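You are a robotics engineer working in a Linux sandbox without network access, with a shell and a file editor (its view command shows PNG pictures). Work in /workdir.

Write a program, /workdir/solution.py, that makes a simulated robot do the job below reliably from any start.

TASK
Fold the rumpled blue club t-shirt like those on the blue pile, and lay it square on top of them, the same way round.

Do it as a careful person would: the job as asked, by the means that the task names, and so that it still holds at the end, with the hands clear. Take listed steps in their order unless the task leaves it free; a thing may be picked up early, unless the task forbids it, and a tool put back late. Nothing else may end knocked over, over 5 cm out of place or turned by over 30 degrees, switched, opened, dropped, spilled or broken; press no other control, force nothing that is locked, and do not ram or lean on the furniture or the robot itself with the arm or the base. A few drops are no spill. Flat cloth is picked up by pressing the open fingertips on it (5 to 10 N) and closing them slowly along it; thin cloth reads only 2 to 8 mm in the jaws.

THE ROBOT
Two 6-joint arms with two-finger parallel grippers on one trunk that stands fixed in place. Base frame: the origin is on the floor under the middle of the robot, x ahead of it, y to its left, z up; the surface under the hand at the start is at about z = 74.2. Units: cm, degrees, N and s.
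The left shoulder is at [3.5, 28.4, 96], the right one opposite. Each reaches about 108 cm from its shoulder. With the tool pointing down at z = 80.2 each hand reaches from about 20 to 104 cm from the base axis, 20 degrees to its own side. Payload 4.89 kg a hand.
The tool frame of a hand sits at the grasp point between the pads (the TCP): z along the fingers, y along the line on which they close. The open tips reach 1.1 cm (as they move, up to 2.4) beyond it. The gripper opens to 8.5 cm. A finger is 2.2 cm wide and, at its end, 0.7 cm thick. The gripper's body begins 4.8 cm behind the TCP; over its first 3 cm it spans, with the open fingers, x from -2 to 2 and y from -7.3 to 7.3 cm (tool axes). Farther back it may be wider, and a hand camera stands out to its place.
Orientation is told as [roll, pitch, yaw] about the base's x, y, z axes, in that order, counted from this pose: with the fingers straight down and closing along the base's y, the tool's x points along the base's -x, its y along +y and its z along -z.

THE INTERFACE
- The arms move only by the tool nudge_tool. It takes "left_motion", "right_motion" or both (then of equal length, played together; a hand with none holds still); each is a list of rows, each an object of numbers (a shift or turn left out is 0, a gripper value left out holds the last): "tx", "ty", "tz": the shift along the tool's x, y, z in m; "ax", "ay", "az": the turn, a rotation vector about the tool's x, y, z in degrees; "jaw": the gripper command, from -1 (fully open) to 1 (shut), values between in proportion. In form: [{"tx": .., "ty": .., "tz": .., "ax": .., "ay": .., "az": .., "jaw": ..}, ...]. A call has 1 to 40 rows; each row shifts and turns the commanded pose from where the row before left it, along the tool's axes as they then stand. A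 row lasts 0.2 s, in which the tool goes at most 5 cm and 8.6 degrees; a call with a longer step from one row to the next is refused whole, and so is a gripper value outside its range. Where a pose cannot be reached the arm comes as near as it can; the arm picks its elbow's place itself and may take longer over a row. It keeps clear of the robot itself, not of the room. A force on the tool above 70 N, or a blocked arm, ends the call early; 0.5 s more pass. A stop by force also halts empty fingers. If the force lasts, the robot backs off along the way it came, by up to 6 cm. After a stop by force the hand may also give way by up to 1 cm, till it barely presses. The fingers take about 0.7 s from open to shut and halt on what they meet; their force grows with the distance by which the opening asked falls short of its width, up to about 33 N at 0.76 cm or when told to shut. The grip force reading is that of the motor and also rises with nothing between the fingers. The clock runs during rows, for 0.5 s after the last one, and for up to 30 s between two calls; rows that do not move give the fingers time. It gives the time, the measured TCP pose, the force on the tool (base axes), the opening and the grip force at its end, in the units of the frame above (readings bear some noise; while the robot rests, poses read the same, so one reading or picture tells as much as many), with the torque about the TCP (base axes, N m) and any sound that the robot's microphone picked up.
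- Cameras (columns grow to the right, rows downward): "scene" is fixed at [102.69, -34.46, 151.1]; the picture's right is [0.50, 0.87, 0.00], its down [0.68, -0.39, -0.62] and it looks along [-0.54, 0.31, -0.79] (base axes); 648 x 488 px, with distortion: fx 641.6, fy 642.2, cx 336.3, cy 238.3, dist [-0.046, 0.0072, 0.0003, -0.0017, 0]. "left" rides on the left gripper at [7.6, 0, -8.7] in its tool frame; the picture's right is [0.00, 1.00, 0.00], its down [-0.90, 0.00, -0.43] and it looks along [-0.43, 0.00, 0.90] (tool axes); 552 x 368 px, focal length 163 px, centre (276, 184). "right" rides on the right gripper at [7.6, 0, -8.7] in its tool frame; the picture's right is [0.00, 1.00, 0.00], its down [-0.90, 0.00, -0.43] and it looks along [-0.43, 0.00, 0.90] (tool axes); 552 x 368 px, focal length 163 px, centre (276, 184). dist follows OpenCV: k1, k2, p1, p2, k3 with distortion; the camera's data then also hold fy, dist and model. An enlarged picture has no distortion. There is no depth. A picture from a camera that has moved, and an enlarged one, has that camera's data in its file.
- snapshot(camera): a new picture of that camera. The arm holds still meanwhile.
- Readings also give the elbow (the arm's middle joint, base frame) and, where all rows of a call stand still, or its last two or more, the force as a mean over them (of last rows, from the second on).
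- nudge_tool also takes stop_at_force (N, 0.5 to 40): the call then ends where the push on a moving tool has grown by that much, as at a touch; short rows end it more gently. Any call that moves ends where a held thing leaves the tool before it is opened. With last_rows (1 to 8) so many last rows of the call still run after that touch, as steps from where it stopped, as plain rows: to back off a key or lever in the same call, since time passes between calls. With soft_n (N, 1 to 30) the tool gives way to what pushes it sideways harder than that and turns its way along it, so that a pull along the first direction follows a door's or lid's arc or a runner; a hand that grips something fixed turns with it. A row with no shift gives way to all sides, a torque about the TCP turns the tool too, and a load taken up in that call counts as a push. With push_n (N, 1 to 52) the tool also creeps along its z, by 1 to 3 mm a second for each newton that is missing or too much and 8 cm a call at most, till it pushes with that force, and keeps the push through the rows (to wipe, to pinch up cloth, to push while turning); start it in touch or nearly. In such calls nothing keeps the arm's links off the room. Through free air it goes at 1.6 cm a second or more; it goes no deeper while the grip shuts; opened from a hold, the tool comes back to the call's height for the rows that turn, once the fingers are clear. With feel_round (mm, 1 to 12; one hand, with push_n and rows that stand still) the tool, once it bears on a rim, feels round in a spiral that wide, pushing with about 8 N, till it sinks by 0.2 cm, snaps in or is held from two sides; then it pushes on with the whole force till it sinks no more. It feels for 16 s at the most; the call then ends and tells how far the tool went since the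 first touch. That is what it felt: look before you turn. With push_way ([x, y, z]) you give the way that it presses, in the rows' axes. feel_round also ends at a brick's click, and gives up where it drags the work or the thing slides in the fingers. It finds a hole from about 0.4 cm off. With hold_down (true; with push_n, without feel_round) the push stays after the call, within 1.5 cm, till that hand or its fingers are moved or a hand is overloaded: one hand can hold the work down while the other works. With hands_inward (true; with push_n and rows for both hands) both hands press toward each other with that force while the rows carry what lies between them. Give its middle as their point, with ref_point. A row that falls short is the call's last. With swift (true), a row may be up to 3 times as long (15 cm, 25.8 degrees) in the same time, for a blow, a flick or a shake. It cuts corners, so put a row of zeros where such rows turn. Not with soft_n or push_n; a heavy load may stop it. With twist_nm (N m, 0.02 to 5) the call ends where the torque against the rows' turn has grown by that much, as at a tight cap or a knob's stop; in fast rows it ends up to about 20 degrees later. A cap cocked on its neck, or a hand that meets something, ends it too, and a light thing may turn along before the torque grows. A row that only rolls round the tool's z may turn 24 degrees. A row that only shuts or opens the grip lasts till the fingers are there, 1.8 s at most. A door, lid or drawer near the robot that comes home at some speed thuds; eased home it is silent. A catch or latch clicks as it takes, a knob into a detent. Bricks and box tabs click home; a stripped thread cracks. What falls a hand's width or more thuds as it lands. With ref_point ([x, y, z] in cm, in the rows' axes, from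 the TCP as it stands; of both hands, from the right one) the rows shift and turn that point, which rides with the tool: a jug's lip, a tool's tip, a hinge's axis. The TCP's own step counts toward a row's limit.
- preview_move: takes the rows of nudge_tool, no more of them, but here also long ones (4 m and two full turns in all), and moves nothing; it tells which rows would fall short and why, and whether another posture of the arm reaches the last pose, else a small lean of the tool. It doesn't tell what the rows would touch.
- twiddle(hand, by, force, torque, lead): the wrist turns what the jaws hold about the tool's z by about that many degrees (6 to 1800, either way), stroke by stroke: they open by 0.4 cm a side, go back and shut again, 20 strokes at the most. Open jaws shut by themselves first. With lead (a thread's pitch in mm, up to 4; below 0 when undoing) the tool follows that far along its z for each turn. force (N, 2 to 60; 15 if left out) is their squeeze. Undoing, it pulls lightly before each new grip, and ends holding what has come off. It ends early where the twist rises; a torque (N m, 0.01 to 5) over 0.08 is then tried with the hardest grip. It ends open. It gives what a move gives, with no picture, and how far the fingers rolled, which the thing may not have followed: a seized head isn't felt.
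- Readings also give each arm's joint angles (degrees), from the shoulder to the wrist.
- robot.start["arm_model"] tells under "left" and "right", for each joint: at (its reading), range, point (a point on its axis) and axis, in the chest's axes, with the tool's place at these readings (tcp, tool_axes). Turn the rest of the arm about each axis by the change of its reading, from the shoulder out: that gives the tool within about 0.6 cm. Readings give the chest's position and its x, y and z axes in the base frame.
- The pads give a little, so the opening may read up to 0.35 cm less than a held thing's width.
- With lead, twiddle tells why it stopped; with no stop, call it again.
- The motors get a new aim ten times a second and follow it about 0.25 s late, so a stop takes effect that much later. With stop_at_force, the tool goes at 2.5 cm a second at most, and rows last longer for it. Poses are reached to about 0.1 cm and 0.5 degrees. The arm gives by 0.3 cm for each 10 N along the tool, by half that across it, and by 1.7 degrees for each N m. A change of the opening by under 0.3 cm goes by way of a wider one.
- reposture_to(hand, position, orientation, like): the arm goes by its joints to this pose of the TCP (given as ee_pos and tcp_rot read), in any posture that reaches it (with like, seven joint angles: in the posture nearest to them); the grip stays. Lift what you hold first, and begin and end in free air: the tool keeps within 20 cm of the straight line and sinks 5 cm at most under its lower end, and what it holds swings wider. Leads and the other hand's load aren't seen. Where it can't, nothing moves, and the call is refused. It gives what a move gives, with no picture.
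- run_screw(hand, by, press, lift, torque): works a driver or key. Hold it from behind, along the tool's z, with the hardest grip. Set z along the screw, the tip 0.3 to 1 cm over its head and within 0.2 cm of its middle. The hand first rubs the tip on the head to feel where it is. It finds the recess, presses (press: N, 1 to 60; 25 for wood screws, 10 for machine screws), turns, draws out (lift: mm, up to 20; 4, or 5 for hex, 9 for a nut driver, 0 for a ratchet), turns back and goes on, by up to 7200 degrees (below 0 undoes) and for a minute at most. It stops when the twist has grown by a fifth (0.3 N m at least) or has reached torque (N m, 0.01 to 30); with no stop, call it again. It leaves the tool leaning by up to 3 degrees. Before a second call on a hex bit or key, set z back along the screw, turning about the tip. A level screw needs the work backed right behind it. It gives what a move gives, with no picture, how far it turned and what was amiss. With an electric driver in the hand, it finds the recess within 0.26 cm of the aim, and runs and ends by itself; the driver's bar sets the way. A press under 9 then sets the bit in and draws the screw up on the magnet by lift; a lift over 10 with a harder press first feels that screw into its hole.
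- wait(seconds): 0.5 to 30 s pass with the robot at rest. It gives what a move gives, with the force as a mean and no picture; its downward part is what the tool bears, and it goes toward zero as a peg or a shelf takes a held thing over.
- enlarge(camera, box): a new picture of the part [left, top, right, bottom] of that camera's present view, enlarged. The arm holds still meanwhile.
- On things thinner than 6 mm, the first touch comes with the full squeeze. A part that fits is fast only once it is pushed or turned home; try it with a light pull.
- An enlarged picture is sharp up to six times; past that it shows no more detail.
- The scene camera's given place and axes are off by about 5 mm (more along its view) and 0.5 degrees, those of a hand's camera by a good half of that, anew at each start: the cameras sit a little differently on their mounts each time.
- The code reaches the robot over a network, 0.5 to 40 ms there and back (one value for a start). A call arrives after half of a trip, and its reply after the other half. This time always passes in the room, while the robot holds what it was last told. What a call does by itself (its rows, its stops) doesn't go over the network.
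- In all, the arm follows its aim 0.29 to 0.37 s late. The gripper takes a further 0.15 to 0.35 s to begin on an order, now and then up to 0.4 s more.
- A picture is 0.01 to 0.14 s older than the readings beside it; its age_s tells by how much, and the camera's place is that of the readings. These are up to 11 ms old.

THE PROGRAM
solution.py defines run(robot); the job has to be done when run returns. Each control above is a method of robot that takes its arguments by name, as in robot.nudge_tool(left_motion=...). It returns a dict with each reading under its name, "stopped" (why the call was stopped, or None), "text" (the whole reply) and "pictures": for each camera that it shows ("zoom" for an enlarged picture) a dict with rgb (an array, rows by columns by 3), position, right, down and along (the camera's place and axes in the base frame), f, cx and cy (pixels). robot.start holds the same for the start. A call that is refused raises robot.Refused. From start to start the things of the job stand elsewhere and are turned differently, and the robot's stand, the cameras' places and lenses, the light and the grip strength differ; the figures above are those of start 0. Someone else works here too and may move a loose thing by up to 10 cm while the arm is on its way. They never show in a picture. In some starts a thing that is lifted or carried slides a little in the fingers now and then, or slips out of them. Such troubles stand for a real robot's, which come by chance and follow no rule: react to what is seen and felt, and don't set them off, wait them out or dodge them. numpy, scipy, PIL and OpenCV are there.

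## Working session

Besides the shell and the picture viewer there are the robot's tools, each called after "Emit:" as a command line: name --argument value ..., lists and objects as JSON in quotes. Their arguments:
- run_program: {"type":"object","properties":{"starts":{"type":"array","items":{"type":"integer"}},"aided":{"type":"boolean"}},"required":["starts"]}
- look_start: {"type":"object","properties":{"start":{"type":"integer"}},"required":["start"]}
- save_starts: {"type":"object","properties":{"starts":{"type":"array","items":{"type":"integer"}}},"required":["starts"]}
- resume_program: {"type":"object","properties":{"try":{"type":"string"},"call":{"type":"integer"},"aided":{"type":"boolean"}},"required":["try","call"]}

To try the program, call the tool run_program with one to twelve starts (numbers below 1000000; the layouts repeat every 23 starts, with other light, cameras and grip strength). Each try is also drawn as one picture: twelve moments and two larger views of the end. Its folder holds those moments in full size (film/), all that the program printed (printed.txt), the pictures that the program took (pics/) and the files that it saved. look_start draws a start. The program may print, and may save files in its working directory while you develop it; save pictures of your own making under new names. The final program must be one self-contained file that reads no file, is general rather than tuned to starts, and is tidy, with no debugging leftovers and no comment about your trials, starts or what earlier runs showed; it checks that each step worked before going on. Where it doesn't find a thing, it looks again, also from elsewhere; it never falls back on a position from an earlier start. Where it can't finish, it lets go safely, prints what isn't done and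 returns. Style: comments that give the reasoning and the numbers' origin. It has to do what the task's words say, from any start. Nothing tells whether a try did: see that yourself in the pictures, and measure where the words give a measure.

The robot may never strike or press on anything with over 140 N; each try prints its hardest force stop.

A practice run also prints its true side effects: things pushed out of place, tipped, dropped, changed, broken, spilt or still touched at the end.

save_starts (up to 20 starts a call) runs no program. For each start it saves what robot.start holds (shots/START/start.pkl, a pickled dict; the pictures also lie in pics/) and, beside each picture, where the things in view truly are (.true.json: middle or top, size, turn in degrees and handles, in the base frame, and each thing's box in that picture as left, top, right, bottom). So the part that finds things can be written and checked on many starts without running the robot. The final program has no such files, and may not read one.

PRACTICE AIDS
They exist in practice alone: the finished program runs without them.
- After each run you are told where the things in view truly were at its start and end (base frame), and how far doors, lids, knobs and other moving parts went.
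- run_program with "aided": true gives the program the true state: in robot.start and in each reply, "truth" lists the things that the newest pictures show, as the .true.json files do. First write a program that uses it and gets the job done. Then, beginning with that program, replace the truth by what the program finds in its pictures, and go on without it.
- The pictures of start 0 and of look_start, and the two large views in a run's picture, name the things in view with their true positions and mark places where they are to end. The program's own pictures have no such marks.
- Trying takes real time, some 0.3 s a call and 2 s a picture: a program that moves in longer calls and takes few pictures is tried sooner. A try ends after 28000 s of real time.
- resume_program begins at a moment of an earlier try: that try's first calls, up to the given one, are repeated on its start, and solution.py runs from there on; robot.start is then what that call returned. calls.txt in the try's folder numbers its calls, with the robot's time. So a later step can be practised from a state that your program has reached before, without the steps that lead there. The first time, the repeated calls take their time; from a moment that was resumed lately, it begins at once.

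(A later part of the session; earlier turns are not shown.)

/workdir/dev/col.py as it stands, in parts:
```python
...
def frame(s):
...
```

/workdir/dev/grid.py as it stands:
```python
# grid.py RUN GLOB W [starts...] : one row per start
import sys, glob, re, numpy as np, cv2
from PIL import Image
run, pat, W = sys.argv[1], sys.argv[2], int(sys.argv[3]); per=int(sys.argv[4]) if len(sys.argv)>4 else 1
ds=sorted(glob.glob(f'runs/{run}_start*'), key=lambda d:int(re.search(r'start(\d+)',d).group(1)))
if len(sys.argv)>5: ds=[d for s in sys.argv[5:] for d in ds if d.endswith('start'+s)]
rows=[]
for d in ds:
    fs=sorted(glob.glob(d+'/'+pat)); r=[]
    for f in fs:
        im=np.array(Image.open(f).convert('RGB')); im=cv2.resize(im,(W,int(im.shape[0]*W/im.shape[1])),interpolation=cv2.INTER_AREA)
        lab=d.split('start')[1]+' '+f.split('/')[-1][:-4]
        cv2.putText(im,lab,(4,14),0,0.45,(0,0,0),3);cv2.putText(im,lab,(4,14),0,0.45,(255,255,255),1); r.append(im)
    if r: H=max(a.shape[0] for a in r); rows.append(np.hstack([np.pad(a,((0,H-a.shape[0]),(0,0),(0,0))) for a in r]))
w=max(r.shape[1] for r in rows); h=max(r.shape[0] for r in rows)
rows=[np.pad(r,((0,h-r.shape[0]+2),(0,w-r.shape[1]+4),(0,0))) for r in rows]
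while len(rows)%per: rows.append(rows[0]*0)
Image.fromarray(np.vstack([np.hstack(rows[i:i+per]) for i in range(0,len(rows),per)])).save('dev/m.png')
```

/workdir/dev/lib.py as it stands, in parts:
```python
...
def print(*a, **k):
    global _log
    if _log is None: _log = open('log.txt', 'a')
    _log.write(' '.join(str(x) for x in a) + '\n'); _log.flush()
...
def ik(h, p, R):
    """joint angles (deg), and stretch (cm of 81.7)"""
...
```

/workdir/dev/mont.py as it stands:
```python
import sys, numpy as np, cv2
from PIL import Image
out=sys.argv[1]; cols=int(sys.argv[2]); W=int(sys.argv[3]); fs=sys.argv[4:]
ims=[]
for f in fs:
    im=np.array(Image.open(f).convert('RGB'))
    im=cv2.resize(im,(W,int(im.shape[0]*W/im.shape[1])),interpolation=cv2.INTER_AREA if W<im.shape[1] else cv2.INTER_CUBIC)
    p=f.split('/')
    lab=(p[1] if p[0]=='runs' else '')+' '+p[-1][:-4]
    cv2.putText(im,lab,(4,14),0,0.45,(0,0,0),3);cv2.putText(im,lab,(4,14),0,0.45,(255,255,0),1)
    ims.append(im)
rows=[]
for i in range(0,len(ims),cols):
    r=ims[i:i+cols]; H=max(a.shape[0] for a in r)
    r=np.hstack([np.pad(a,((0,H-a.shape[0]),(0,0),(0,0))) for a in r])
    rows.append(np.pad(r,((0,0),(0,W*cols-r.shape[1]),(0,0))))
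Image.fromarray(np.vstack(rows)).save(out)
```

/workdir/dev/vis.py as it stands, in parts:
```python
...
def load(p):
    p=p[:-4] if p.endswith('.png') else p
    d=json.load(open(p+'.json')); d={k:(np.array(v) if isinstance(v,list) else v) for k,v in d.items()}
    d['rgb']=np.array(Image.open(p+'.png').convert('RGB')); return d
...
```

View /workdir/dev/m.png

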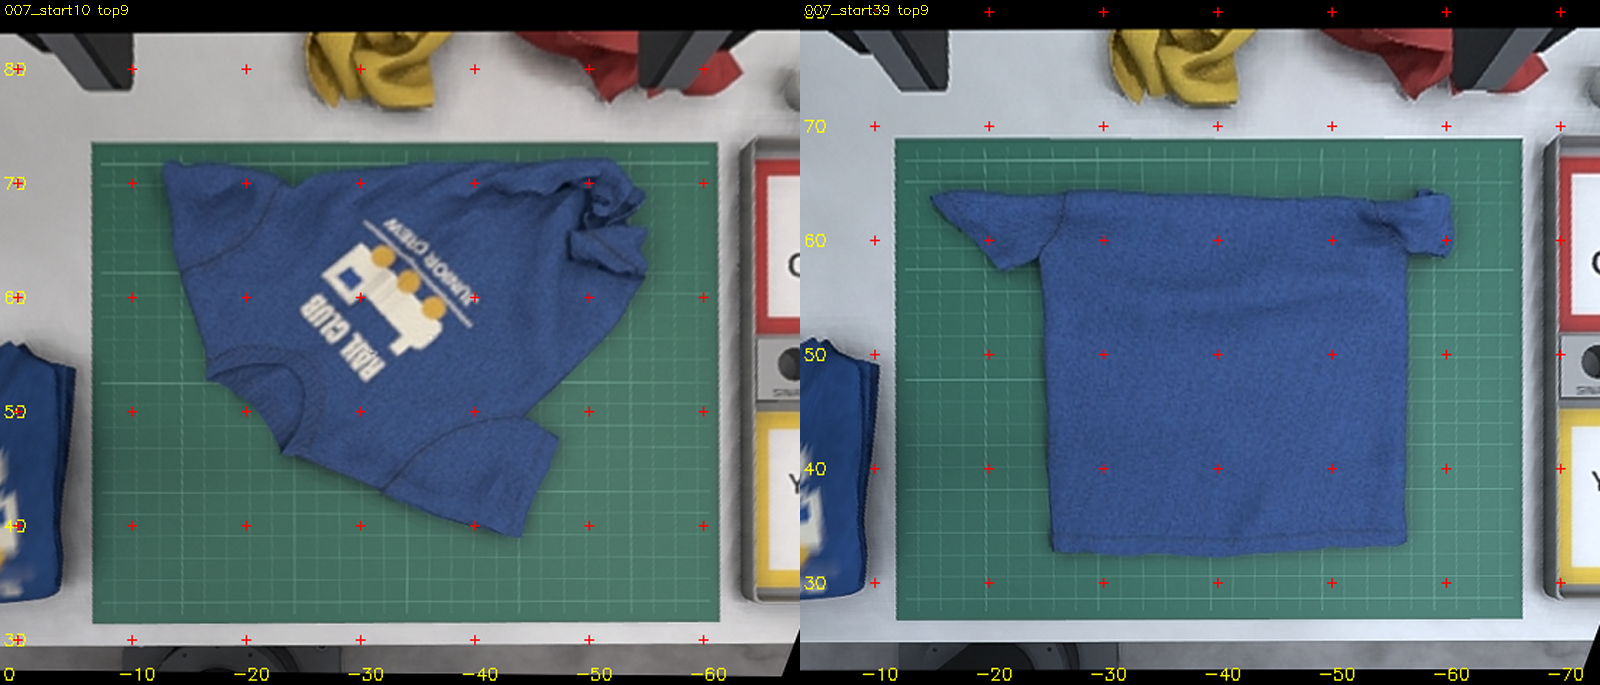

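```bash
cd /workdir; python3 - <<'E'
import pickle, scipy, numpy, cv2, sys
print(scipy.__version__, numpy.__version__, cv2.__version__, sys.version)
d=pickle.load(open('shots/10/start.pkl','rb'))
print(d.keys())
for k,v in d['arm_model']['right'].items(): print(k,v)
print(d['arm_model']['left']['point'][0], d['arm_model']['left']['range'])
print({k:(v if k!='rgb' else v.shape) for k,v in d['pictures']['right'].items()})
print(d['chest position'], d['chest axes'])
E
grep -h text runs/007_*/log.txt | sort | uniq -c | sort -rn | head; grep -h "left the tool" runs/00*/log.txt | cut -c1-200 | head -3; cat runs/007_start10/pics/035_zoom.json
```

```text
1.16.1 2.3.5 4.12.0 3.13.15 (main, Aug  5 2026, 12:25:43) [GCC 15.3.0]
dict_keys(['stopped', 'text', 'time_s', 'left_ee_pos', 'left_tcp_rot', 'left_wrist_force', 'left_wrist_torque', 'left_grip_width', 'left_grasp_force', 'left_joint angles', 'left_elbow', 'right_ee_pos', 'right_tcp_rot', 'right_wrist_force', 'right_wrist_torque', 'right_grip_width', 'right_grasp_force', 'right_joint angles', 'right_elbow', 'chest position', 'chest axes', 'pictures', 'arm_model'])
at [10.44, 11.05, 0.0, 84.24, 95.29, 90.0, 10.43]
range [[-170.0, 170.0], [-95.0, 112.0], [0.0, 0.0], [2.0, 164.0], [-66.0, 273.0], [-170.0, 170.0], [-175.0, 175.0]]
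point [[6.0, -42.0, 0.0], [3.5, -28.43, 0.0], [3.5, -28.43, 0.0], [13.88, -39.84, 41.71], [52.27, -32.76, 38.1], [49.97, -20.27, 38.1], [59.8, -18.46, 28.09]]
axis [[0.0, 0.0, 1.0], [-0.1812, 0.9834, 0.0], [0.0, 0.0, 0.0], [-0.1812, 0.9834, 0.0], [0.1812, -0.9834, 0.0], [-0.9834, -0.1812, 0.0001], [-0.0001, 0.0, -1.0]]
slides [False, False, False, False, False, False, False]
tcp [59.8, -18.46, 13.89]
tool_axes [[-1.0, -0.0001, 0.0001], [-0.0001, 1.0, 0.0], [-0.0001, 0.0, -1.0]]
[6.0, 42.0, 0.0] [[-170.0, 170.0], [-95.0, 112.0], [0.0, 0.0], [2.0, 164.0], [-66.0, 273.0], [-170.0, 170.0], [-175.0, 175.0]]
{'position': array([ 52.16, -18.44, 118.51]), 'right': array([-1.4e-03,  1.0e+00, -7.0e-04]), 'down': array([0.9028, 0.0016, 0.43  ]), 'along': array([ 4.300e-01, -1.000e-04, -9.028e-01]), 'f': 162.8, 'cx': 276.0, 'cy': 184.0, 'age_s': 0.043, 'rgb': (368, 552, 3)}
[-0.0, 0.0, 95.97] [[1.0, 0.0, 0.0], [0.0, 1.0, 0.0], [0.0, 0.0, 1.0]]
      5     text ["stopped in row 2 (left hand): the force on the tool changed by as much as was asked; the commanded pose now lies on the row's line, as far along as the tool got"]
      4     text ["stopped in row 2 (right hand): the force on the tool changed by as much as was asked; the commanded pose now lies on the row's line, as far along as the tool got"]
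      2     text ["stopped in row 1 (right hand): the force on the tool changed by as much as was asked; the commanded pose now lies on the row's line, as far along as the tool got"]
      1     text ["stopped in row 1 (left hand): the force on the tool changed by as much as was asked; the commanded pose now lies on the row's line, as far along as the tool got"]
{"position": [44.12, -32.57, 126.66], "right": [0.0039, 0.9999, -0.0114], "down": [0.8997, 0.0014, 0.4366], "along": [0.4365, -0.012, -0.8996], "f": 315.4, "cx": 269.2, "cy": 306.0, "age_s": 0.049}
```

```bash
cd /workdir; python3 dev/mont.py dev/m.png 3 520 runs/007_start10/pics/030_right.png shots/9/pics/000_right.png shots/9/pics/000_left.png shots/4/pics/000_right.png shots/9/pics/000_scene.png shots/13/pics/000_scene.png
```

```text
(no output)
```

View /workdir/dev/m.png

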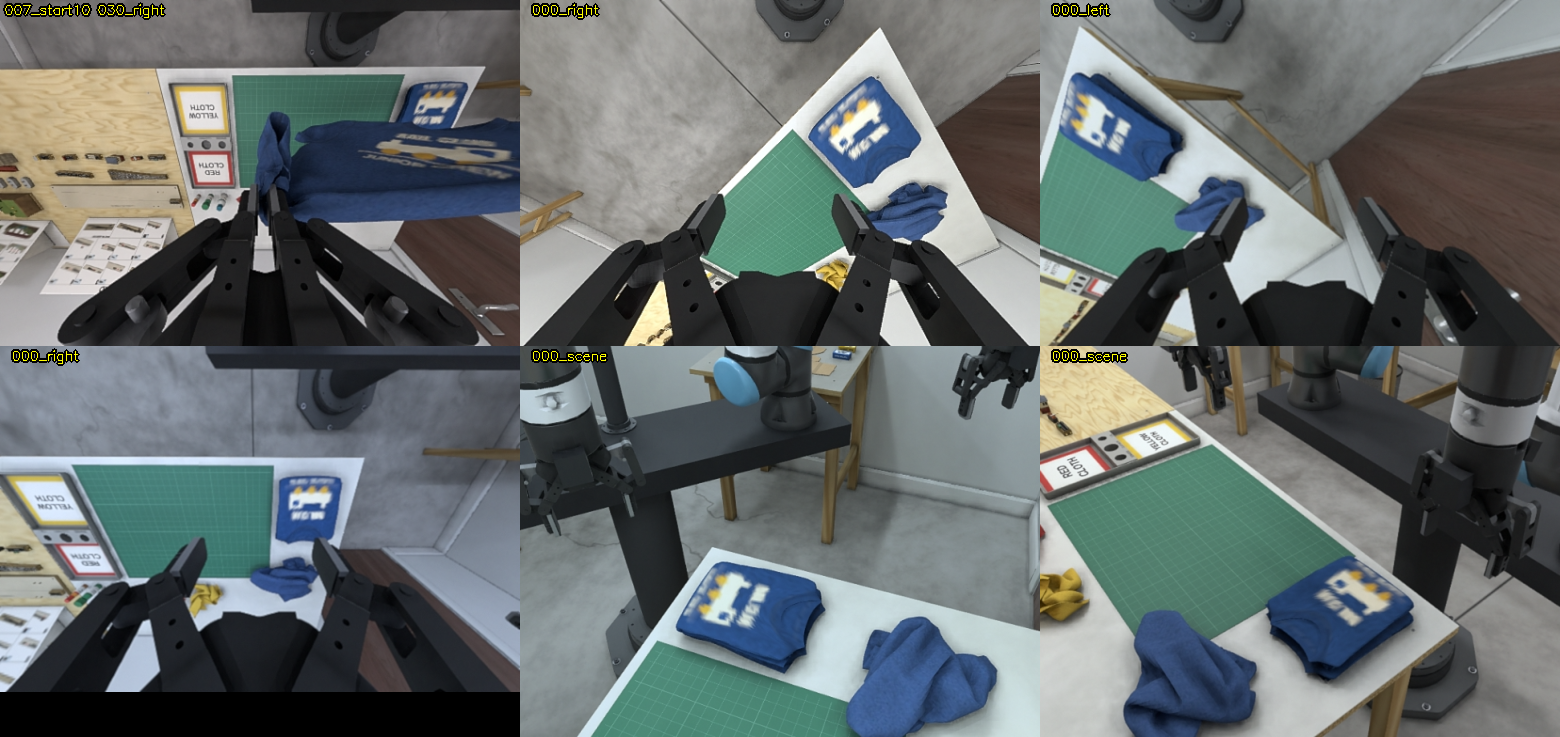

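```bash
mkdir -p /workdir/src; cd /workdir/src; cat > a_head.py <<'E'
"""Fold the rumpled club t-shirt and lay it square on the blue pile.

Units are cm, degrees and N.
"""
import itertools

import cv2
import numpy as np
from scipy import ndimage, optimize
from scipy.spatial.transform import Rotation

HANDS = ("left", "right")
TABLE = 74.2                # height of the mat, as the task gives it
PILE_TOP = TABLE + 4.0      # two folded shirts of 2 cm each


def vec(*numbers):
    return np.array(numbers, float)


def unit(v):
    return v / max(np.linalg.norm(v), 1e-9)


def heading(degrees):
    a = np.radians(degrees)
    return np.stack([np.cos(a), np.sin(a)], -1)


def bearing(v):
    return np.degrees(np.arctan2(v[..., 1], v[..., 0]))


def wrap(degrees):
    return (degrees + 180) % 360 - 180


def across(v):
    """The vector turned a quarter turn to the left."""
    return np.stack([-v[..., 1], v[..., 0]], -1)


def turned(points, degrees):
    c, s = heading(degrees)
    return points @ np.array([[c, s], [-s, c]])


def length(v):
    return np.linalg.norm(v, axis=-1)


def grid(*axes):
    """All combinations of the given values, one to a row."""
    return np.stack(np.meshgrid(*axes, indexing="ij"), -1).reshape(-1, len(axes)).astype(float)


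class Mishap(Exception):
    """A step did not go as planned; the shirt has to be looked at again."""


class Stuck(Exception):
    """The job cannot go on."""
E
cat > b_arms.py <<'E'
# ---------------------------------------------------------------- the arms
# A pose is [x, y, z, yaw, lean x, lean y]: the point between the shut fingertips, the turn of
# the upright tool, and how far the fingers then slant towards x and y. Such poses can be
# blended linearly. The jaws close across the yaw; the camera sits against it.

TIP = 2.4                               # shut fingertips beyond the TCP
UPRIGHT = np.diag([-1.0, 1.0, -1.0])    # the tool's axes at no turn
CAMERA = vec(7.6, 0, -8.7 - TIP)        # from the fingertips, in tool axes
# From robot.start["arm_model"]: upper arm, forearm, side step, wrist, wrist to fingertips.
UPPER, FORE, OFFSET, WRIST, TOOL = 42.5, 39.2, 13.4, 10.0, 24.2 + TIP
SPAN = (20.0, UPPER + FORE - 1.2)       # shoulder to wrist, short of folded up and of straight
# Corners of the gripper's body, of the camera and of the flange, from the fingertips.
SHELL = np.vstack([grid([-2, 2], [-5, 5], [-7.2]), grid([10], [-2.5, 2.5], [-9.5, -13]),
                   grid([-4.5, 4.5], [-4.5, 4.5], [-14])])


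def tool_axes(poses):
    poses = np.atleast_2d(poses)
    zero = np.zeros(len(poses))
    lean = Rotation.from_rotvec(np.c_[poses[:, 5], -poses[:, 4], zero], degrees=True)
    yaw = Rotation.from_rotvec(np.c_[zero, zero, poses[:, 3]], degrees=True)
    return (lean * yaw).as_matrix() @ UPRIGHT


def raised(pose, by):
    return pose + vec(0, 0, by, 0, 0, 0)


class Arm:
    """What one arm can reach, worked out for many poses at once."""

    def __init__(self, side, root):
        self.side, self.root = side, root
        self.ground = lambda points: TABLE

    def distance(self, points):
        return length(points[..., :2] - self.root[:2])

    def solve(self, poses):
        """The elbow-up posture for each pose, and whether it is within the joints' ranges."""
        poses = np.atleast_2d(poses)
        axes = tool_axes(poses)
        tool = axes[:, :, 2]
        hub = poses[:, :3] - TOOL * tool - self.root
        radius = np.maximum(length(hub[:, :2]), OFFSET + 1e-6)
        swing = bearing(hub) + self.side * np.degrees(np.arcsin(OFFSET / radius))
        out = np.c_[heading(swing), np.zeros(len(poses))]
        link = np.cross(tool, np.c_[across(out), np.zeros(len(poses))])
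        bent = length(link)             # near 0 the wrist is singular
        link /= np.maximum(bent, 1e-6)[:, None]
        wrist = hub - WRIST * link
        ahead = np.sum(wrist * out, 1)
        span = np.hypot(ahead, wrist[:, 2])
        cosine = (span ** 2 + UPPER ** 2 - FORE ** 2) / (2 * span * UPPER)
        lift = np.arctan2(wrist[:, 2], ahead) + np.arccos(np.clip(cosine, -1, 1))
        up = vec(0, 0, 1)
        elbow = UPPER * (np.cos(lift)[:, None] * out + np.sin(lift)[:, None] * up)
        fore_end = ahead[:, None] * out + wrist[:, 2:] * up
        joints = np.stack([elbow, fore_end, wrist, hub], 1) + self.root
        # The last joint's turn, counted on past 180 degrees as the pose's yaw is.
        roll = np.degrees(np.arctan2(np.sum(np.cross(link, axes[:, :, 0]) * tool, 1),
                                     -np.sum(link * axes[:, :, 0], 1)))
        rough = poses[:, 3] - self.facing(poses)
        roll = rough + wrap(roll - rough)
        within = ((span > SPAN[0]) & (span < SPAN[1]) & (ahead > 8) & (radius > OFFSET + 6)
                  & (bent > 0.35) & (np.abs(roll) < 168))
        return axes, joints, within

    def facing(self, poses):
        """The yaw at which the last joint stands about in the middle of its range."""
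        return bearing(poses[..., :2] - self.root[:2]) + self.side * 12

    def unwound(self, poses):
        """The same poses, with the yaw counted from that middle."""
        poses = np.array(poses, float)
        middle = self.facing(poses)
        poses[..., 3] = middle + wrap(poses[..., 3] - middle)
        return poses

    def fits(self, poses):
        """Within reach, with the gripper's body and camera clear of the table and the pile."""
        poses = np.atleast_2d(poses)
        axes, _, within = self.solve(poses)
        shell = poses[:, None, :3] + np.einsum("nij,kj->nki", axes, SHELL)
        return within & np.all(shell[..., 2] > self.ground(shell[..., :2]) + 1.2, 1)

    def reaching(self, pose):
        """The pose, slanted outwards as little as its reach needs, and failing that drawn in."""
        if self.fits(pose)[0]:
            return pose
        out = unit(pose[:2] - self.root[:2])
        for shifts in ([0], sorted(range(-40, 25), key=abs)):
            options = grid(shifts, np.arange(0, 72, 3))
            poses = np.tile(pose, (len(options), 1))
            poses[:, :2] += options[:, :1] * out
            poses[:, 4:] = options[:, 1:] * out
            middle = self.facing(poses)
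            poses[:, 3] = np.clip(poses[:, 3], middle - 160, middle + 160)
            good = self.fits(poses)
            if good.any():
                return poses[np.argmax(good)]
        raise Mishap("a pose is out of reach")

    def balls(self, poses):
        """Centres and radii of balls that cover the hand, the wrist and the forearm."""
        poses = np.atleast_2d(poses)
        axes, joints, _ = self.solve(poses)
        on_hand = np.array([[0, 0, -3], [0, 0, -9], CAMERA, [0, 0, -15], [0, 0, -21]])
        hand = poses[:, None, :3] + np.einsum("nij,kj->nki", axes, on_hand)
        forearm = [joints[:, :1] + k * (joints[:, 1:2] - joints[:, :1]) for k in (0.25, 0.5, 0.75)]
        centres = np.concatenate([hand, joints] + forearm, 1)
        return centres, vec(4, 6, 4, 5, 5.5, 8, 7, 7, 7, 6, 6, 6)


class Rig:
    """The robot's arms and cameras, in a working frame that can be laid on the mat."""

    def __init__(self, robot):
        self.robot, self.reading = robot, robot.start
        self.opening = {h: robot.start[h + "_grip_width"] for h in HANDS}
        self.set_frame(vec(0, 0), 0)

    def set_frame(self, origin, angle):
        self.origin = vec(*origin, 0)
        self.turn = Rotation.from_euler("z", -angle, degrees=True).as_matrix()
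        start = self.robot.start
        self.arms = {}
        for hand, side in zip(HANDS, (1, -1)):
            root = vec(*start["chest position"]) + start["arm_model"][hand]["point"][0]
            self.arms[hand] = Arm(side, self.local(root))
        self.aim = {h: self.arms[h].unwound(self.measured(h)) for h in HANDS}

    def local(self, point):
        return self.turn @ (np.asarray(point, float) - self.origin)

    def measured(self, hand):
        turn = Rotation.from_euler("xyz", self.reading[hand + "_tcp_rot"], degrees=True)
        axes = self.turn @ turn.as_matrix() @ UPRIGHT
        tool = axes[:, 2]
        lean = unit(tool[:2]) * np.degrees(np.arccos(np.clip(-tool[2], -1, 1)))
        upright = Rotation.from_rotvec([-lean[1], lean[0], 0], degrees=True).as_matrix() @ axes
        return vec(*self.local(self.reading[hand + "_ee_pos"]) + TIP * tool,
                   bearing(-upright[:, 0]), *lean)

    def force(self, hand):
        return self.turn @ self.reading[hand + "_wrist_force"]

    def width(self, hand):
        return self.reading[hand + "_grip_width"]

    def idle(self, hand):
        """Beside the trunk and well above the table, out of the other hand's view and way."""
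        arm = self.arms[hand]
        place = self.local([38, 56 * arm.side, 108])
        return arm.unwound(vec(*place, bearing(self.turn[:, 0]), 0, 0))

    def gap(self, left, right):
        """The least room between the two arms, for each pair of poses."""
        (a, radii), (b, _) = self.arms["left"].balls(left), self.arms["right"].balls(right)
        room = length(a[:, :, None] - b[:, None]) - radii[:, None] - radii
        return room.min((1, 2))

    def rows(self, hand, start, end, count, opening):
        poses = np.linspace(start, end, count + 1)
        axes = tool_axes(poses)
        shifts = np.diff(poses[:, :3] - TIP * axes[:, :, 2], axis=0) / 100
        shifts = np.einsum("nji,nj->ni", axes[:-1], shifts)
        turns = Rotation.from_matrix(axes[:-1].transpose(0, 2, 1) @ axes[1:]).as_rotvec(True)
        rows = [dict(zip(("tx", "ty", "tz", "ax", "ay", "az"), map(float, row)))
                for row in np.c_[shifts, turns].round(6)]
        if opening is not None:
            widths = np.linspace(self.opening[hand], opening, count + 1)[1:]
            for row, width in zip(rows, widths):
                row["jaw"] = float(np.clip(1 - width / 4.25, -1, 1))
            self.opening[hand] = opening
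        return rows

    def move(self, *legs, **options):
        """Play legs in one go. A leg gives poses by hand, and may give "opening" (of these
        hands' jaws, in cm), "step" (cm a row) and "rows" (the least number of them).
        Returns why the robot stopped early, if it did."""
        hands = [h for h in HANDS if any(h in leg for leg in legs)]
        rows = {h: [] for h in hands}
        for leg in legs:
            ends = {h: leg.get(h, self.aim[h]) for h in hands}
            count = leg.get("rows", 1)
            for hand, end in ends.items():
                change = end - self.aim[hand]
                turn = abs(change[3]) + length(change[4:])
                shift = length(change[:3]) + TIP * np.radians(length(change[4:]))
                count = max(count, int(np.ceil(max(shift / leg.get("step", 4.9), turn / 8.5))))
            for hand, end in ends.items():
                opening = leg.get("opening") if hand in leg else None
                rows[hand] += self.rows(hand, self.aim[hand], end, count, opening)
                self.aim[hand] = end
        for first in range(0, len(rows[hands[0]]), 40):
            motions = {h + "_motion": rows[h][first:first + 40] for h in hands}
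            self.reading = self.robot.nudge_tool(**motions, **options)
            if self.reading["stopped"]:
                break
        dev_move(self, hands, len(rows[hands[0]]), options)  # DEV
        stopped = self.reading["stopped"]
        for hand in hands:
            pose, aim = self.measured(hand), self.aim[hand]
            pose[3] = aim[3] + wrap(pose[3] - aim[3])
            if not stopped and length(pose[:3] - aim[:3]) > 2.0:
                stopped = "fell short"
            # Rows are relative, so small errors add up; only a loaded arm is off its aim.
            if stopped or "push_n" in options or length(self.force(hand)) < 2.5:
                self.aim[hand] = pose
        return stopped

    def route(self, hand, end):
        """Waypoints through free air: up, across and down."""
        arm, start = self.arms[hand], self.aim[hand]
        ends = np.array([start, end])
        ends[:, 2] = np.maximum(ends[:, 2], TABLE + 11)     # over the pile and the heap
        return np.array([start] + [arm.reaching(p) for p in np.linspace(*ends, 5)] + [end])

    def travel(self, ends, opening=None):
        """Empty hands to their poses; together if they keep apart, else one after the other."""
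        routes = {h: self.route(h, ends[h]) if h in ends else np.tile(self.aim[h], (7, 1))
                  for h in HANDS}
        left, right = routes["left"], routes["right"]
        stay = lambda pose: np.tile(pose, (6, 1))
        orders = [(left, right),
                  (np.vstack([left, stay(left[-1])]), np.vstack([stay(right[0]), right])),
                  (np.vstack([stay(left[0]), left]), np.vstack([right, stay(right[-1])]))]
        rooms = [min(self.gap(a[1:], b[1:]).min(), 3.0) for a, b in orders]
        if max(rooms) < -1:
            raise Mishap("the arms would meet")
        poses = dict(zip(HANDS, orders[int(np.argmax(rooms))]))
        legs = [{h: poses[h][k] for h in ends} for k in range(1, len(poses["left"]))
                if any(length(poses[h][k] - poses[h][k - 1]) > 0.01 for h in ends)]
        legs = legs or [dict(ends)]
        legs[min(1, len(legs) - 1)]["opening"] = opening
        stopped = self.move(*legs)
        if stopped:
            raise Mishap("on the way: " + stopped)

    def camera(self, picture):
        """A picture with its camera's place and axes in the working frame."""
        axes = {k: self.turn @ picture[k] for k in ("right", "down", "along")}
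        return dict(picture, position=self.local(picture["position"]), **axes)
E
cat > c_eyes.py <<'E'
# ---------------------------------------------------------------- pictures

CLEAR_ROWS = 200        # in a hand camera's picture the fingers begin below this row


def project(camera, points):
    offset = np.asarray(points, float) - camera["position"]
    depth = np.maximum(offset @ camera["along"], 1e-3)
    return np.stack([camera["cx"] + camera["f"] * (offset @ camera["right"]) / depth,
                     camera["cy"] + camera["f"] * (offset @ camera["down"]) / depth], -1)


def at_height(points, z):
    return np.concatenate([points, np.full(points.shape[:-1] + (1,), z)], -1)


def hand_camera(pose):
    """Where the hand's camera would be at this pose (the task's figures for its mount)."""
    axes = tool_axes(pose)[0]
    return dict(position=pose[:3] + axes @ CAMERA, right=axes[:, 1], f=163, cx=276, cy=184,
                down=axes @ vec(-0.9, 0, -0.43), along=axes @ vec(-0.43, 0, 0.9))


def corners(low, high):
    return np.array([low, [high[0], low[1]], high, [low[0], high[1]]], float)


def disc(radius):
    size = 2 * int(round(radius)) + 1
    return cv2.getStructuringElement(cv2.MORPH_ELLIPSE, (size, size))


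def morph(mask, kind, radius):
    return cv2.morphologyEx(mask.astype(np.uint8), kind, disc(radius)).astype(bool)


class Chart:
    """A raster over a rectangle of the table; rows run along x and columns along y."""

    def __init__(self, low, high, scale):
        self.low, self.scale = np.asarray(low, float), scale
        self.shape = tuple(np.ceil((high - self.low) * scale).astype(int))

    def points(self):
        return self.place(np.moveaxis(np.indices(self.shape), 0, -1))

    def place(self, cells):
        return self.low + (cells + 0.5) / self.scale

    def cells(self, points):
        return (points - self.low) * self.scale - 0.5

    def read(self, raster, points):
        where = np.moveaxis(self.cells(np.atleast_2d(points)), -1, 0)
        return ndimage.map_coordinates(raster, where, order=1, mode="nearest", output=float)

    def fill(self, polygon):
        mask = np.zeros(self.shape, np.uint8)
        cv2.fillPoly(mask, [np.int32(self.cells(polygon)[:, ::-1] * 16)], 1, shift=4)
        return mask.astype(bool)

    def outside(self, mask):
        """Signed distance from the mask's edge in cm, negative within."""
        distance = ndimage.distance_transform_edt
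        return np.where(mask, 0.5 - distance(mask), distance(~mask) - 0.5) / self.scale

    def outline(self, mask):
        found, _ = cv2.findContours(mask.astype(np.uint8), cv2.RETR_EXTERNAL, cv2.CHAIN_APPROX_NONE)
        return self.place(max(found, key=len)[:, 0, ::-1])

    def patches(self, mask, least):
        """The mask's connected parts of at least this many square cm, largest first."""
        labels, _ = ndimage.label(mask)
        areas = np.bincount(labels.ravel())[1:] / self.scale ** 2
        return [labels == k + 1 for k in np.argsort(-areas) if areas[k] >= least]


def hull(points):
    return cv2.convexHull(np.float32(points))[:, 0].astype(float)


class View(Chart):
    """A picture laid flat on a level plane, and its colours."""

    def __init__(self, camera, low, high, z, scale, last_row=None):
        super().__init__(low, high, scale)
        self.eye, self.z = camera["position"], z
        pixels = np.float32(project(camera, at_height(self.points(), z)) - 0.5)
        rows, columns = camera["rgb"].shape[:2]
        self.seen = np.all((pixels >= 0) & (pixels <= [columns - 1, last_row or rows - 1]), -1)
        pixels[~self.seen] = -9
        self.rgb = cv2.remap(camera["rgb"], pixels, None, cv2.INTER_CUBIC)
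        smooth = cv2.GaussianBlur(np.float32(self.rgb), (0, 0), 0.8) + 2
        # Logs of colour ratios do not depend on shade. Red against green is about -0.5 on the
        # mat, -0.35 on the shirt and 0 on the table; blue against green -0.1, 0.45 and 0.05.
        red, blue = np.log(smooth[..., 0] / smooth[..., 1]), np.log(smooth[..., 2] / smooth[..., 1])
        self.shade = np.log(smooth.sum(-1))
        self.blue = self.seen & (blue > 0.2) & (blue - red > 0.46)
        self.green = self.seen & (red < -0.26) & (blue < 0.12) & (smooth[..., 1] > 35)
        self.yellow = self.seen & (red > 0) & (blue < -0.4)
        self.pale = self.seen & ~self.blue & (red > -0.2) & (smooth[..., 1] > 70)

    def hidden_by(self, polygon, top):
        """The part of this view that is covered by an upright block."""
        stretch = (self.eye[2] - self.z) / (self.eye[2] - top)
        return self.fill(hull(np.vstack([polygon, self.eye[:2] + (polygon - self.eye[:2]) * stretch])))


def viewpoint(arm, low, high):
    """The pose from which the camera sees the rectangle most nearly from above, and how far
    off its middle that is. The picture is clear from 23 degrees behind the fingers' line to 31
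    ahead of it, and far wider sideways."""
    middle = (low + high) / 2
    height = max(26.0, 1.02 * (high - low)[0], 0.45 * (high - low)[1])
    inward = unit(arm.root[:2] - middle)
    for offset in sorted(range(-30, 70, 3), key=abs):
        eye = middle + offset * inward
        angles = np.degrees(np.arctan2(vec(low[0], high[0]) - eye[0], height))
        sideways = np.degrees(np.arctan2(middle[1] - eye[1], height))
        for roll in (0, 0.5, 1):
            pose = vec(0, 0, 0, 0, angles.mean() - 4, roll * sideways)
            pose[:3] = vec(*eye, TABLE + height) - tool_axes(pose)[0] @ CAMERA
            pose = arm.unwound(pose)
            if arm.fits(pose)[0]:
                return pose, abs(offset)
    return None, np.inf


def look(rig, low, high, z=TABLE, scale=5):
    """A view of the rectangle, by the hand that is placed better, with the other out of it."""
    options = {h: viewpoint(rig.arms[h], low, high) for h in HANDS}
    hand = min(HANDS, key=lambda h: options[h][1] + 0.1 * rig.arms[h].distance((low + high) / 2))
    if options[hand][0] is None:
        raise Stuck("no hand can look there")
    rig.travel({h: options[h][0] if h == hand else rig.idle(h) for h in HANDS})
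    return glance(rig, hand, low, high, z, scale)


def glance(rig, hand, low, high, z, scale):
    """A view of the rectangle from where the hand is."""
    pixels = project(hand_camera(rig.aim[hand]), at_height(corners(low, high), z))
    first = np.clip(pixels.min(0) - 3, 0, [512, CLEAR_ROWS - 40])
    last = np.clip(pixels.max(0) + 3, first + 30, [552, CLEAR_ROWS])
    reply = rig.robot.enlarge(camera=hand, box=[int(k) for k in (*first, *last)])
    camera = rig.camera(reply["pictures"]["zoom"])
    last_row = camera["cy"] + (CLEAR_ROWS - 184) * camera["f"] / 163
    view = View(camera, low, high, z, scale, min(last_row, len(camera["rgb"]) - 1))
    dev_view(view, camera)  # DEV
    return view
E
```

```text
(no output)
```

```bash
cd /workdir/src; cat > d_bench.py <<'E'
# ---------------------------------------------------------------- the work place

PACK = vec(22.9, 18.9)      # length and width of a shirt on the pile
RIM = 2.5                   # the table ends this far in front of the mat


def rectangle(points):
    """Middle, bearing of the short side, and short and long side of the least box round points."""
    middle, (a, b), angle = cv2.minAreaRect(np.float32(points))
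    return vec(*middle), angle + (0 if a < b else 90), vec(min(a, b), max(a, b))


def find_mat(rig):
    """Lay the working frame on the mat: origin at its near left corner, x away from the robot.
    Returns the mat's far right corner and a view of the table round it."""
    views = [View(rig.camera(picture), vec(10, -110), vec(140, 110), TABLE, 2,
                  None if name == "scene" else CLEAR_ROWS)
             for name, picture in rig.robot.start["pictures"].items()]
    view, green = views[0], np.any([v.green for v in views], 0)
    elsewhere = [vec(70, 0), vec(60, -45), vec(60, 45)]
    for looks in range(7):
        patches = view.patches(morph(green, cv2.MORPH_CLOSE, 2), 80)
        if patches:
            middle, angle, size = rectangle(view.points()[patches[0]])
            middle = (rig.turn.T @ vec(*middle, 0) + rig.origin)[:2]
            angle = angle + bearing(rig.turn[0])
            angle += 180 * (heading(angle) @ middle < 0)
            rig.set_frame(middle + turned(size * [-0.5, 0.5], angle), angle)
            rim = morph(patches[0], cv2.MORPH_DILATE, view.scale)
            rim_seen = view.seen[rim].all() and not (rim[[0, -1]].any() or rim[:, [0, -1]].any())
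            if looks and rim_seen and size[0] > 35:
                return size * [1, -1]
            middle = size * [0.5, -0.5]
        elif elsewhere:
            rig.set_frame(vec(0, 0), 0)
            middle = elsewhere.pop(0)
        else:
            break
        view = look(rig, middle - [31, 50], middle + [31, 50], scale=4)
        green = view.green
    raise Stuck("the mat is not to be seen")


def printed(view, cloth):
    """The white and yellow print within the cloth; pale parts that run on outside are table."""
    light = view.pale | view.yellow
    within = morph(np.pad(cloth, 20), cv2.MORPH_CLOSE, 3.5 * view.scale)[20:-20, 20:-20]
    table = ndimage.binary_propagation(light & ~morph(within, cv2.MORPH_DILATE, view.scale), mask=light)
    return light & within & ~table


class Pile:
    """Where the top shirt of the pile lies; `way` points from its fold to its collar."""

    def __init__(self, middle, way):
        self.middle, self.way = middle, way

    def outline(self, margin=0.0):
        half = PACK / 2 + margin
        return self.middle + turned(corners(-half, half), bearing(self.way))

    def outside(self, points):
        return np.max(np.abs(turned(points - self.middle, -bearing(self.way))) - PACK / 2, -1)


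def biggest_print(view):
    """The middle of the largest print in the view, if there is one."""
    marks = printed(view, view.blue)
    patches = view.patches(morph(marks, cv2.MORPH_CLOSE, 2 * view.scale), 40)
    return view.points()[patches[0] & marks].mean(0) if patches else None
E
cat > dev_hooks.py <<'E'
import os, re, time, pickle  # DEV
_t0 = time.time(); _n = [0]; START = int((re.search(r"start(\d+)", os.getcwd()) or [0, -1])[1])  # DEV
def dev(*a):  # DEV
    with open("log.txt", "a") as f: f.write(" ".join(str(np.round(x, 1).tolist() if isinstance(x, (np.ndarray, float)) else x) for x in a) + "\n")  # DEV
def dev_move(rig, hands, n, options):  # DEV
    r = rig.reading  # DEV
    dev(f"   [{r['time_s']:6.1f} real {time.time() - _t0:5.0f}] n={n}", options or "", (r["stopped"] or "")[:90], *[x for h in hands for x in ("|", h[0], rig.measured(h), "err", length(rig.measured(h)[:3] - rig.aim[h][:3]), "F", rig.force(h), f"w{rig.width(h)} g{r[h + '_grasp_force']}")])  # DEV
def dev_view(view, camera):  # DEV
    _n[0] += 1  # DEV
    pickle.dump(dict(camera=camera, low=view.low, high=view.low + np.array(view.shape) / view.scale, z=view.z, scale=view.scale), open(f"v{_n[0]:02d}.pkl", "wb"))  # DEV
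    cv2.imwrite(f"v{_n[0]:02d}.png", view.rgb[::-1, ::-1, ::-1]); dev("view", _n[0], "eye", view.eye)  # DEV
E
cat > ../dev/build.py <<'E'
# build.py [main.py] [clean] : joins src/*.py into solution.py
import sys, glob, re
main = sys.argv[1] if len(sys.argv) > 1 else 'src/z_job.py'
clean = 'clean' in sys.argv
parts = [f for f in sorted(glob.glob('/workdir/src/[a-y]_*.py'))]
if not clean: parts.insert(1, '/workdir/src/dev_hooks.py')
text = '\n\n'.join(open(f).read().rstrip('\n') + '\n' for f in parts + ['/workdir/' + main])
if clean: text = re.sub(r'\n{4,}', '\n\n\n', ''.join(l for l in text.splitlines(True) if not l.rstrip().endswith('# DEV')))
open('/workdir/solution.py', 'w').write(text)
print(len(text.splitlines()), 'lines')
E
cat > ../dev/x_survey.py <<'E'
def run(robot):
    rig = Rig(robot)
    far = find_mat(rig)
    dev('mat', far, rig.origin, bearing(rig.turn[0]))
    view = look(rig, vec(-4, far[1] - 30), vec(56, 34), PILE_TOP, 4)
    p = biggest_print(view); dev('print', p)
    view = look(rig, p - 21, p + 21, PILE_TOP - .5, 6)
    view = look(rig, vec(22, -14), vec(64, 30), TABLE + 1.5, 5)
    view = look(rig, vec(-9, -58), vec(46, 12), TABLE + .4, 5)
E
cd /workdir; python3 dev/build.py dev/x_survey.py; python3 - <<'E'
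import sys,pickle,os; sys.path.insert(0,'/workdir'); os.chdir('/tmp')
import solution as S, numpy as np
class R: pass
for s in (0,4,9):
    r=R(); r.start=pickle.load(open(f'/workdir/shots/{s}/start.pkl','rb')); rig=S.Rig(r)
    for h in S.HANDS:
        ax,j,ok=rig.arms[h].solve(rig.aim[h]); print(h,rig.aim[h].round(1),j[0,0].round(1),r.start[h+'_elbow'],ok,r.start[h+'_joint angles'][-1])
    print(rig.gap(rig.aim['left'],rig.aim['right']), [rig.arms[h].fits(rig.idle(h)) for h in S.HANDS])
sys.path.insert(0,'/workdir/dev'); import lib
rng=np.random.default_rng(0); a=rig.arms['left']
for i in range(8):
    p=a.unwound(np.r_[60,0,80,0,0,0]+rng.uniform(-1,1,6)*[20,30,5,180,40,40]); Rm=S.tool_axes(p)[0]
    print(p.round(), a.solve(p)[2], lib.ik('left',p[:3]-2.4*Rm[:,2],Rm).round())
E
```

```text
555 lines
left [68.6 17.1 97.7 -0.   0.   0. ] [ 23.9  38.8 134.4] [23.57, 38.09, 134.35] [ True] 10.3
right [ 58.5 -34.7 102.5   0.    0.    0. ] [  9.2 -42.4 138.4] [9.5, -41.61, 138.42] [ True] -6.8
[38.99313163] [array([ True]), array([ True])]
left [ 5.610e+01  1.000e-01  1.018e+02 -0.000e+00  0.000e+00  0.000e+00] [ 19.5  34.8 135.6] [19.21, 34.38, 135.7] [ True] 28.1
right [ 38.7 -45.3 107.4  -0.    0.    0. ] [-10.7 -32.5 133.9] [-10.48, -31.65, 134.09] [ True] -29.8
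[34.40753424] [array([ True]), array([ True])]
left [ 60.7  52.9 103.3   0.    0.    0. ] [ 11.3  44.5 138.1] [11.69, 43.79, 138.22] [ True] -25.2
right [ 59.5 -10.1 100.8   0.    0.    0. ] [ 18.1 -38.  136.6] [17.86, -37.37, 136.58] [ True] 18.5
[45.30330042] [array([ True]), array([ True])]
[  65.  -14.   75. -174.   25.   33.] [ True] [  46.   66.   49.  108.  131. -125.   74.]
[ 64.  14.  80. 157.  25. -40.] [ True] [ -2.  36. 124. 188.  51. 165.  39.]
[  74.  -28.   82. -117.   29.    3.] [ True] [ 44.  75.  22. 117. 112. -77.  80.]
[  52.   -5.   75. -135.   14.   12.] [ True] [ 41.  40.  97. 139. 108. -95.  54.]
[  65.   -7.   85. -187.   15.   12.] [ True] [  36.   43.   74.  122.  108. -152.   65.]
[ 68.  -7.  76.  80.   2. -15.] [ True] [ 24.  48.  80. 136.  77. 105.  63.]
[ 59.  23.  84. -51.   6. -14.] [ True] [ -1.  17. 117. 140.  76. -52.  43.]
[ 64. -10.  79. 140. -22.  10.] [False] [ 31.  66.  32.  75.  87. 171.  79.]
```

Emit:
run_program --starts '[0,1,2,3,4,5,7,9,10,13,14,19]'

```text
start 0: the program crashed; ended at 5 s after 4 calls; force stops 0; side effects: none; picture: runs/008_start0/film.png
truly, at the start (base frame, cm): blue club t-shirt middle [78.2, -9.6, 76.2]; folded blue t-shirt middle [50.0, -11.2, 77.1], turned -89.0 degrees; folded blue t-shirt middle [51.0, -10.8, 75.0], turned -91.0 degrees; yellow polishing cloth middle [89.4, -48.6, 75.7]
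truly, at the end (base frame, cm): blue club t-shirt middle [78.2, -9.6, 76.2]
Traceback (most recent call last):
  File "solution.py", line 553, in run
    view = look(rig, p - 21, p + 21, PILE_TOP - .5, 6)
                     ~~^~~~
TypeError: unsupported operand type(s) for -: 'NoneType' and 'int'

start 1: the program ran to its end; ended at 16 s after 12 calls; force stops 0; side effects: none; picture: runs/008_start1/film.png
truly, at the start (base frame, cm): blue club t-shirt middle [70.5, 15.1, 76.2]; folded blue t-shirt middle [50.4, -0.9, 77.1], turned -44.0 degrees; folded blue t-shirt middle [50.8, 0.1, 75.0], turned -46.0 degrees
truly, at the end (base frame, cm): blue club t-shirt middle [70.5, 15.1, 76.2]; door middle [58.1, 93.5, 99.9], turned to 0.0 degrees (shut 0.0, open 100.0); door lever middle [78.5, 73.1, 102.1], turned to -0.0 degrees (shut 0.0, open 40.0)
truly, parts that move: door turns from 0 (shut) to 100 (open) degrees: 0 at the start, 0 to 0 on the way, 0 at the end; door lever turns from 0 (shut) to 40 (open) degrees: -0 at the start, -0 to -0 on the way, -0 at the end

start 2: the program crashed; ended at 5 s after 4 calls; force stops 0; side effects: none; picture: runs/008_start2/film.png
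truly, at the start (base frame, cm): blue club t-shirt middle [82.6, -22.2, 76.2]; folded blue t-shirt middle [55.0, -26.2, 77.1], turned -89.0 degrees; folded blue t-shirt middle [56.0, -25.8, 75.0], turned -91.0 degrees
truly, at the end (base frame, cm): blue club t-shirt middle [82.6, -22.2, 76.2]
Traceback (most recent call last):
  File "solution.py", line 553, in run
    view = look(rig, p - 21, p + 21, PILE_TOP - .5, 6)
                     ~~^~~~
TypeError: unsupported operand type(s) for -: 'NoneType' and 'int'

start 3: the program crashed; ended at 7 s after 6 calls; force stops 0; side effects: none; picture: runs/008_start3/film.png
truly, at the start (base frame, cm): blue club t-shirt middle [79.1, 20.0, 76.2]; folded blue t-shirt middle [53.9, 2.6, 77.1], turned -44.0 degrees; folded blue t-shirt middle [54.3, 3.6, 75.0], turned -46.0 degrees
truly, at the end (base frame, cm): blue club t-shirt middle [79.1, 20.0, 76.2]
Traceback (most recent call last):
  File "solution.py", line 553, in run
    view = look(rig, p - 21, p + 21, PILE_TOP - .5, 6)
                     ~~^~~~
TypeError: unsupported operand type(s) for -: 'NoneType' and 'int'

start 4: the program crashed; ended at 6 s after 4 calls; force stops 0; side effects: none; picture: runs/008_start4/film.png
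truly, at the start (base frame, cm): blue club t-shirt middle [77.9, -35.0, 76.2]; folded blue t-shirt middle [50.0, -31.2, 77.1], turned -89.0 degrees; folded blue t-shirt middle [51.0, -30.8, 75.0], turned -91.0 degrees
truly, at the end (base frame, cm): blue club t-shirt middle [77.9, -35.0, 76.2]
Traceback (most recent call last):
  File "solution.py", line 553, in run
    view = look(rig, p - 21, p + 21, PILE_TOP - .5, 6)
                     ~~^~~~
TypeError: unsupported operand type(s) for -: 'NoneType' and 'int'

start 5: the program crashed; ended at 6 s after 6 calls; force stops 0; side effects: none; picture: runs/008_start5/film.png
truly, at the start (base frame, cm): blue club t-shirt middle [77.8, 27.5, 76.2]; folded blue t-shirt middle [57.5, 6.2, 77.1], turned -44.0 degrees; folded blue t-shirt middle [57.9, 7.2, 75.0], turned -46.0 degrees
truly, at the end (base frame, cm): blue club t-shirt middle [77.8, 27.5, 76.2]
Traceback (most recent call last):
  File "solution.py", line 553, in run
    view = look(rig, p - 21, p + 21, PILE_TOP - .5, 6)
                     ~~^~~~
TypeError: unsupported operand type(s) for -: 'NoneType' and 'int'

start 7: the program ran to its end; ended at 13 s after 10 calls; force stops 0; side effects: none; picture: runs/008_start7/film.png
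truly, at the start (base frame, cm): blue club t-shirt middle [67.7, -8.4, 76.3]; yellow polishing cloth middle [79.4, -38.7, 75.7]; folded blue t-shirt middle [40.0, -1.3, 77.1], turned -89.0 degrees; folded blue t-shirt middle [41.0, -0.9, 75.0], turned -91.0 degrees; red polishing cloth middle [77.8, -58.0, 76.1]
truly, at the end (base frame, cm): blue club t-shirt middle [67.7, -8.4, 76.3]

start 9: the program crashed; ended at 6 s after 6 calls; force stops 0; side effects: none; picture: runs/008_start9/film.png
truly, at the start (base frame, cm): blue club t-shirt middle [83.9, 27.3, 76.2]; folded blue t-shirt middle [61.0, 9.7, 77.1], turned -44.0 degrees; folded blue t-shirt middle [61.4, 10.7, 75.0], turned -46.0 degrees; door lever middle [89.1, 83.7, 102.1], turned to -0.0 degrees (shut 0.0, open 40.0)
truly, at the end (base frame, cm): blue club t-shirt middle [83.9, 27.3, 76.2]
truly, parts that move: door lever turns from 0 (shut) to 40 (open) degrees: -0 at the start, -0 to -0 on the way, -0 at the end
Traceback (most recent call last):
  File "solution.py", line 553, in run
    view = look(rig, p - 21, p + 21, PILE_TOP - .5, 6)
                     ~~^~~~
TypeError: unsupported operand type(s) for -: 'NoneType' and 'int'

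start 10: the program crashed; ended at 5 s after 4 calls; force stops 0; side effects: none; picture: runs/008_start10/film.png
truly, at the start (base frame, cm): blue club t-shirt middle [74.1, -2.8, 76.2]; folded blue t-shirt middle [45.0, 3.7, 77.1], turned -89.0 degrees; folded blue t-shirt middle [46.0, 4.1, 75.0], turned -91.0 degrees; yellow polishing cloth middle [84.4, -33.7, 75.7]
truly, at the end (base frame, cm): blue club t-shirt middle [74.1, -2.8, 76.2]
Traceback (most recent call last):
  File "solution.py", line 553, in run
    view = look(rig, p - 21, p + 21, PILE_TOP - .5, 6)
                     ~~^~~~
TypeError: unsupported operand type(s) for -: 'NoneType' and 'int'

start 13: the program crashed; ended at 4 s after 4 calls; force stops 0; side effects: none; picture: runs/008_start13/film.png
truly, at the start (base frame, cm): blue club t-shirt middle [76.8, 14.0, 76.2]; folded blue t-shirt middle [50.0, 18.8, 77.1], turned -89.0 degrees; folded blue t-shirt middle [51.0, 19.2, 75.0], turned -91.0 degrees
truly, at the end (base frame, cm): blue club t-shirt middle [76.8, 14.0, 76.2]
Traceback (most recent call last):
  File "solution.py", line 553, in run
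    view = look(rig, p - 21, p + 21, PILE_TOP - .5, 6)
                     ~~^~~~
TypeError: unsupported operand type(s) for -: 'NoneType' and 'int'

start 14: the program crashed; ended at 12 s after 6 calls; force stops 0; side effects: none; picture: runs/008_start14/film.png
truly, at the start (base frame, cm): blue club t-shirt middle [75.4, 31.8, 76.2]; folded blue t-shirt middle [53.9, 9.7, 77.1], turned -44.0 degrees; folded blue t-shirt middle [54.3, 10.7, 75.0], turned -46.0 degrees
truly, at the end (base frame, cm): blue club t-shirt middle [75.4, 31.8, 76.2]
Traceback (most recent call last):
  File "solution.py", line 553, in run
    view = look(rig, p - 21, p + 21, PILE_TOP - .5, 6)
                     ~~^~~~
TypeError: unsupported operand type(s) for -: 'NoneType' and 'int'

start 19: the program crashed; ended at 10 s after 6 calls; force stops 0; side effects: none; picture: runs/008_start19/film.png
truly, at the start (base frame, cm): blue club t-shirt middle [72.8, 36.7, 76.2]; folded blue t-shirt middle [50.4, 13.2, 77.1], turned -44.0 degrees; folded blue t-shirt middle [50.8, 14.2, 75.0], turned -46.0 degrees
truly, at the end (base frame, cm): blue club t-shirt middle [72.8, 36.7, 76.2]
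Traceback (most recent call last):
  File "solution.py", line 553, in run
    view = look(rig, p - 21, p + 21, PILE_TOP - .5, 6)
                     ~~^~~~
TypeError: unsupported operand type(s) for -: 'NoneType' and 'int'
```

```bash
cd /workdir; grep -h -E "^mat|^print" runs/008_*/log.txt; cat runs/008_start1/log.txt | cut -c1-220; python3 dev/grid.py 008 'v*.png' 300 1 0 1 7 9 14
```

```text
mat [42.4, -55.4] [36.8, -21.6, 0.0] 0.3
print None
mat [42.2, -55.5] [48.3, -17.8, 0.0] 45.1
print [8.5, 10.0]
mat [42.2, -55.0] [31.4, -6.4, 0.0] -0.0
print None
mat [42.2, -55.0] [37.1, 8.1, 0.0] -0.0
print None
mat [42.9, -56.1] [51.4, -7.0, 0.0] 45.2
print None
mat [42.5, -55.5] [48.5, -3.8, 0.0] 45.0
print None
mat [42.5, -55.5] [41.9, -36.4, 0.0] -0.0
print None
mat [42.5, -55.5] [51.0, -14.2, 0.0] 45.0
print None
mat [42.2, -55.2] [35.6, -41.6, 0.0] -0.0
print None
mat [42.5, -55.2] [55.6, -10.1, 0.0] 45.0
print None
mat [42.5, -55.5] [26.6, -11.6, 0.0] -0.0
print [10.0, 10.0]
mat [42.0, -55.2] [58.6, -7.5, 0.0] 45.2
print None
   [   2.4 real     1] n=8   | l [-58.6, 4.1, 107.9, 44.3, 0.1, -0.0] err 0.2 F [-0.3, 0.4, 0.3] w8.52 g0.0 | r [22.2, -28.5, 126.2, 0.2, -1.3, 3.8] err 0.1 F [0.9, 0.3, 0.1] w8.51 g0.0
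view 1 eye [14.8, -29.3, 137.4]
   [   5.7 real     4] n=12   | l [45.3, 58.9, 108.1, -45.1, 0.0, 0.0] err 0.1 F [-0.5, 0.4, 0.1] w8.52 g0.1 | r [16.7, -17.7, 127.2, -0.3, 5.4, -0.3] err 0.1 F [0.1, -0.2, -0.5] w8.51 g0.1
view 2 eye [8.1, -17.6, 137.4]
mat [42.2, -55.5] [48.3, -17.8, 0.0] 45.1
   [   7.3 real     6] n=4   | l [45.1, 59.5, 108.0, -45.1, 0.0, 0.0] err 0.1 F [1.1, -0.6, -1.0] w8.52 g0.1 | r [19.1, -17.2, 125.5, -0.0, 8.0, 0.2] err 0.2 F [0.5, 0.4, -0.5] w8.51 g0.0
view 3 eye [10.0, -17.2, 135.3]
print [8.5, 10.0]
   [   9.7 real     8] n=8   | l [45.0, 59.4, 107.9, -45.1, 0.0, 0.0] err 0.1 F [0.1, 0.4, 0.9] w8.52 g0.0 | r [15.3, 10.1, 105.4, 0.3, -4.0, -0.0] err 0.1 F [-0.8, 0.9, -0.2] w8.51 g0.0
view 4 eye [8.4, 10.1, 117.0]
   [  12.9 real    10] n=12   | l [49.7, 8.0, 105.1, -0.1, -4.0, 0.5] err 0.3 F [0.4, 0.6, -0.2] w8.52 g0.0 | r [-34.5, -19.5, 108.1, -45.2, 0.1, 0.1] err 0.2 F [0.2, 0.4, -0.5] w8.51 g0.0
view 5 eye [42.9, 7.8, 116.6]
   [  16.1 real    13] n=12   | l [45.0, 59.5, 107.9, -45.1, 0.1, -0.4] err 0.2 F [0.5, 0.6, 0.1] w8.52 g0.0 | r [18.7, -18.9, 119.4, 0.2, 2.3, -0.1] err 0.2 F [0.2, 0.8, -0.5] w8.51 g0.0
view 6 eye [10.7, -18.9, 130.1]
```

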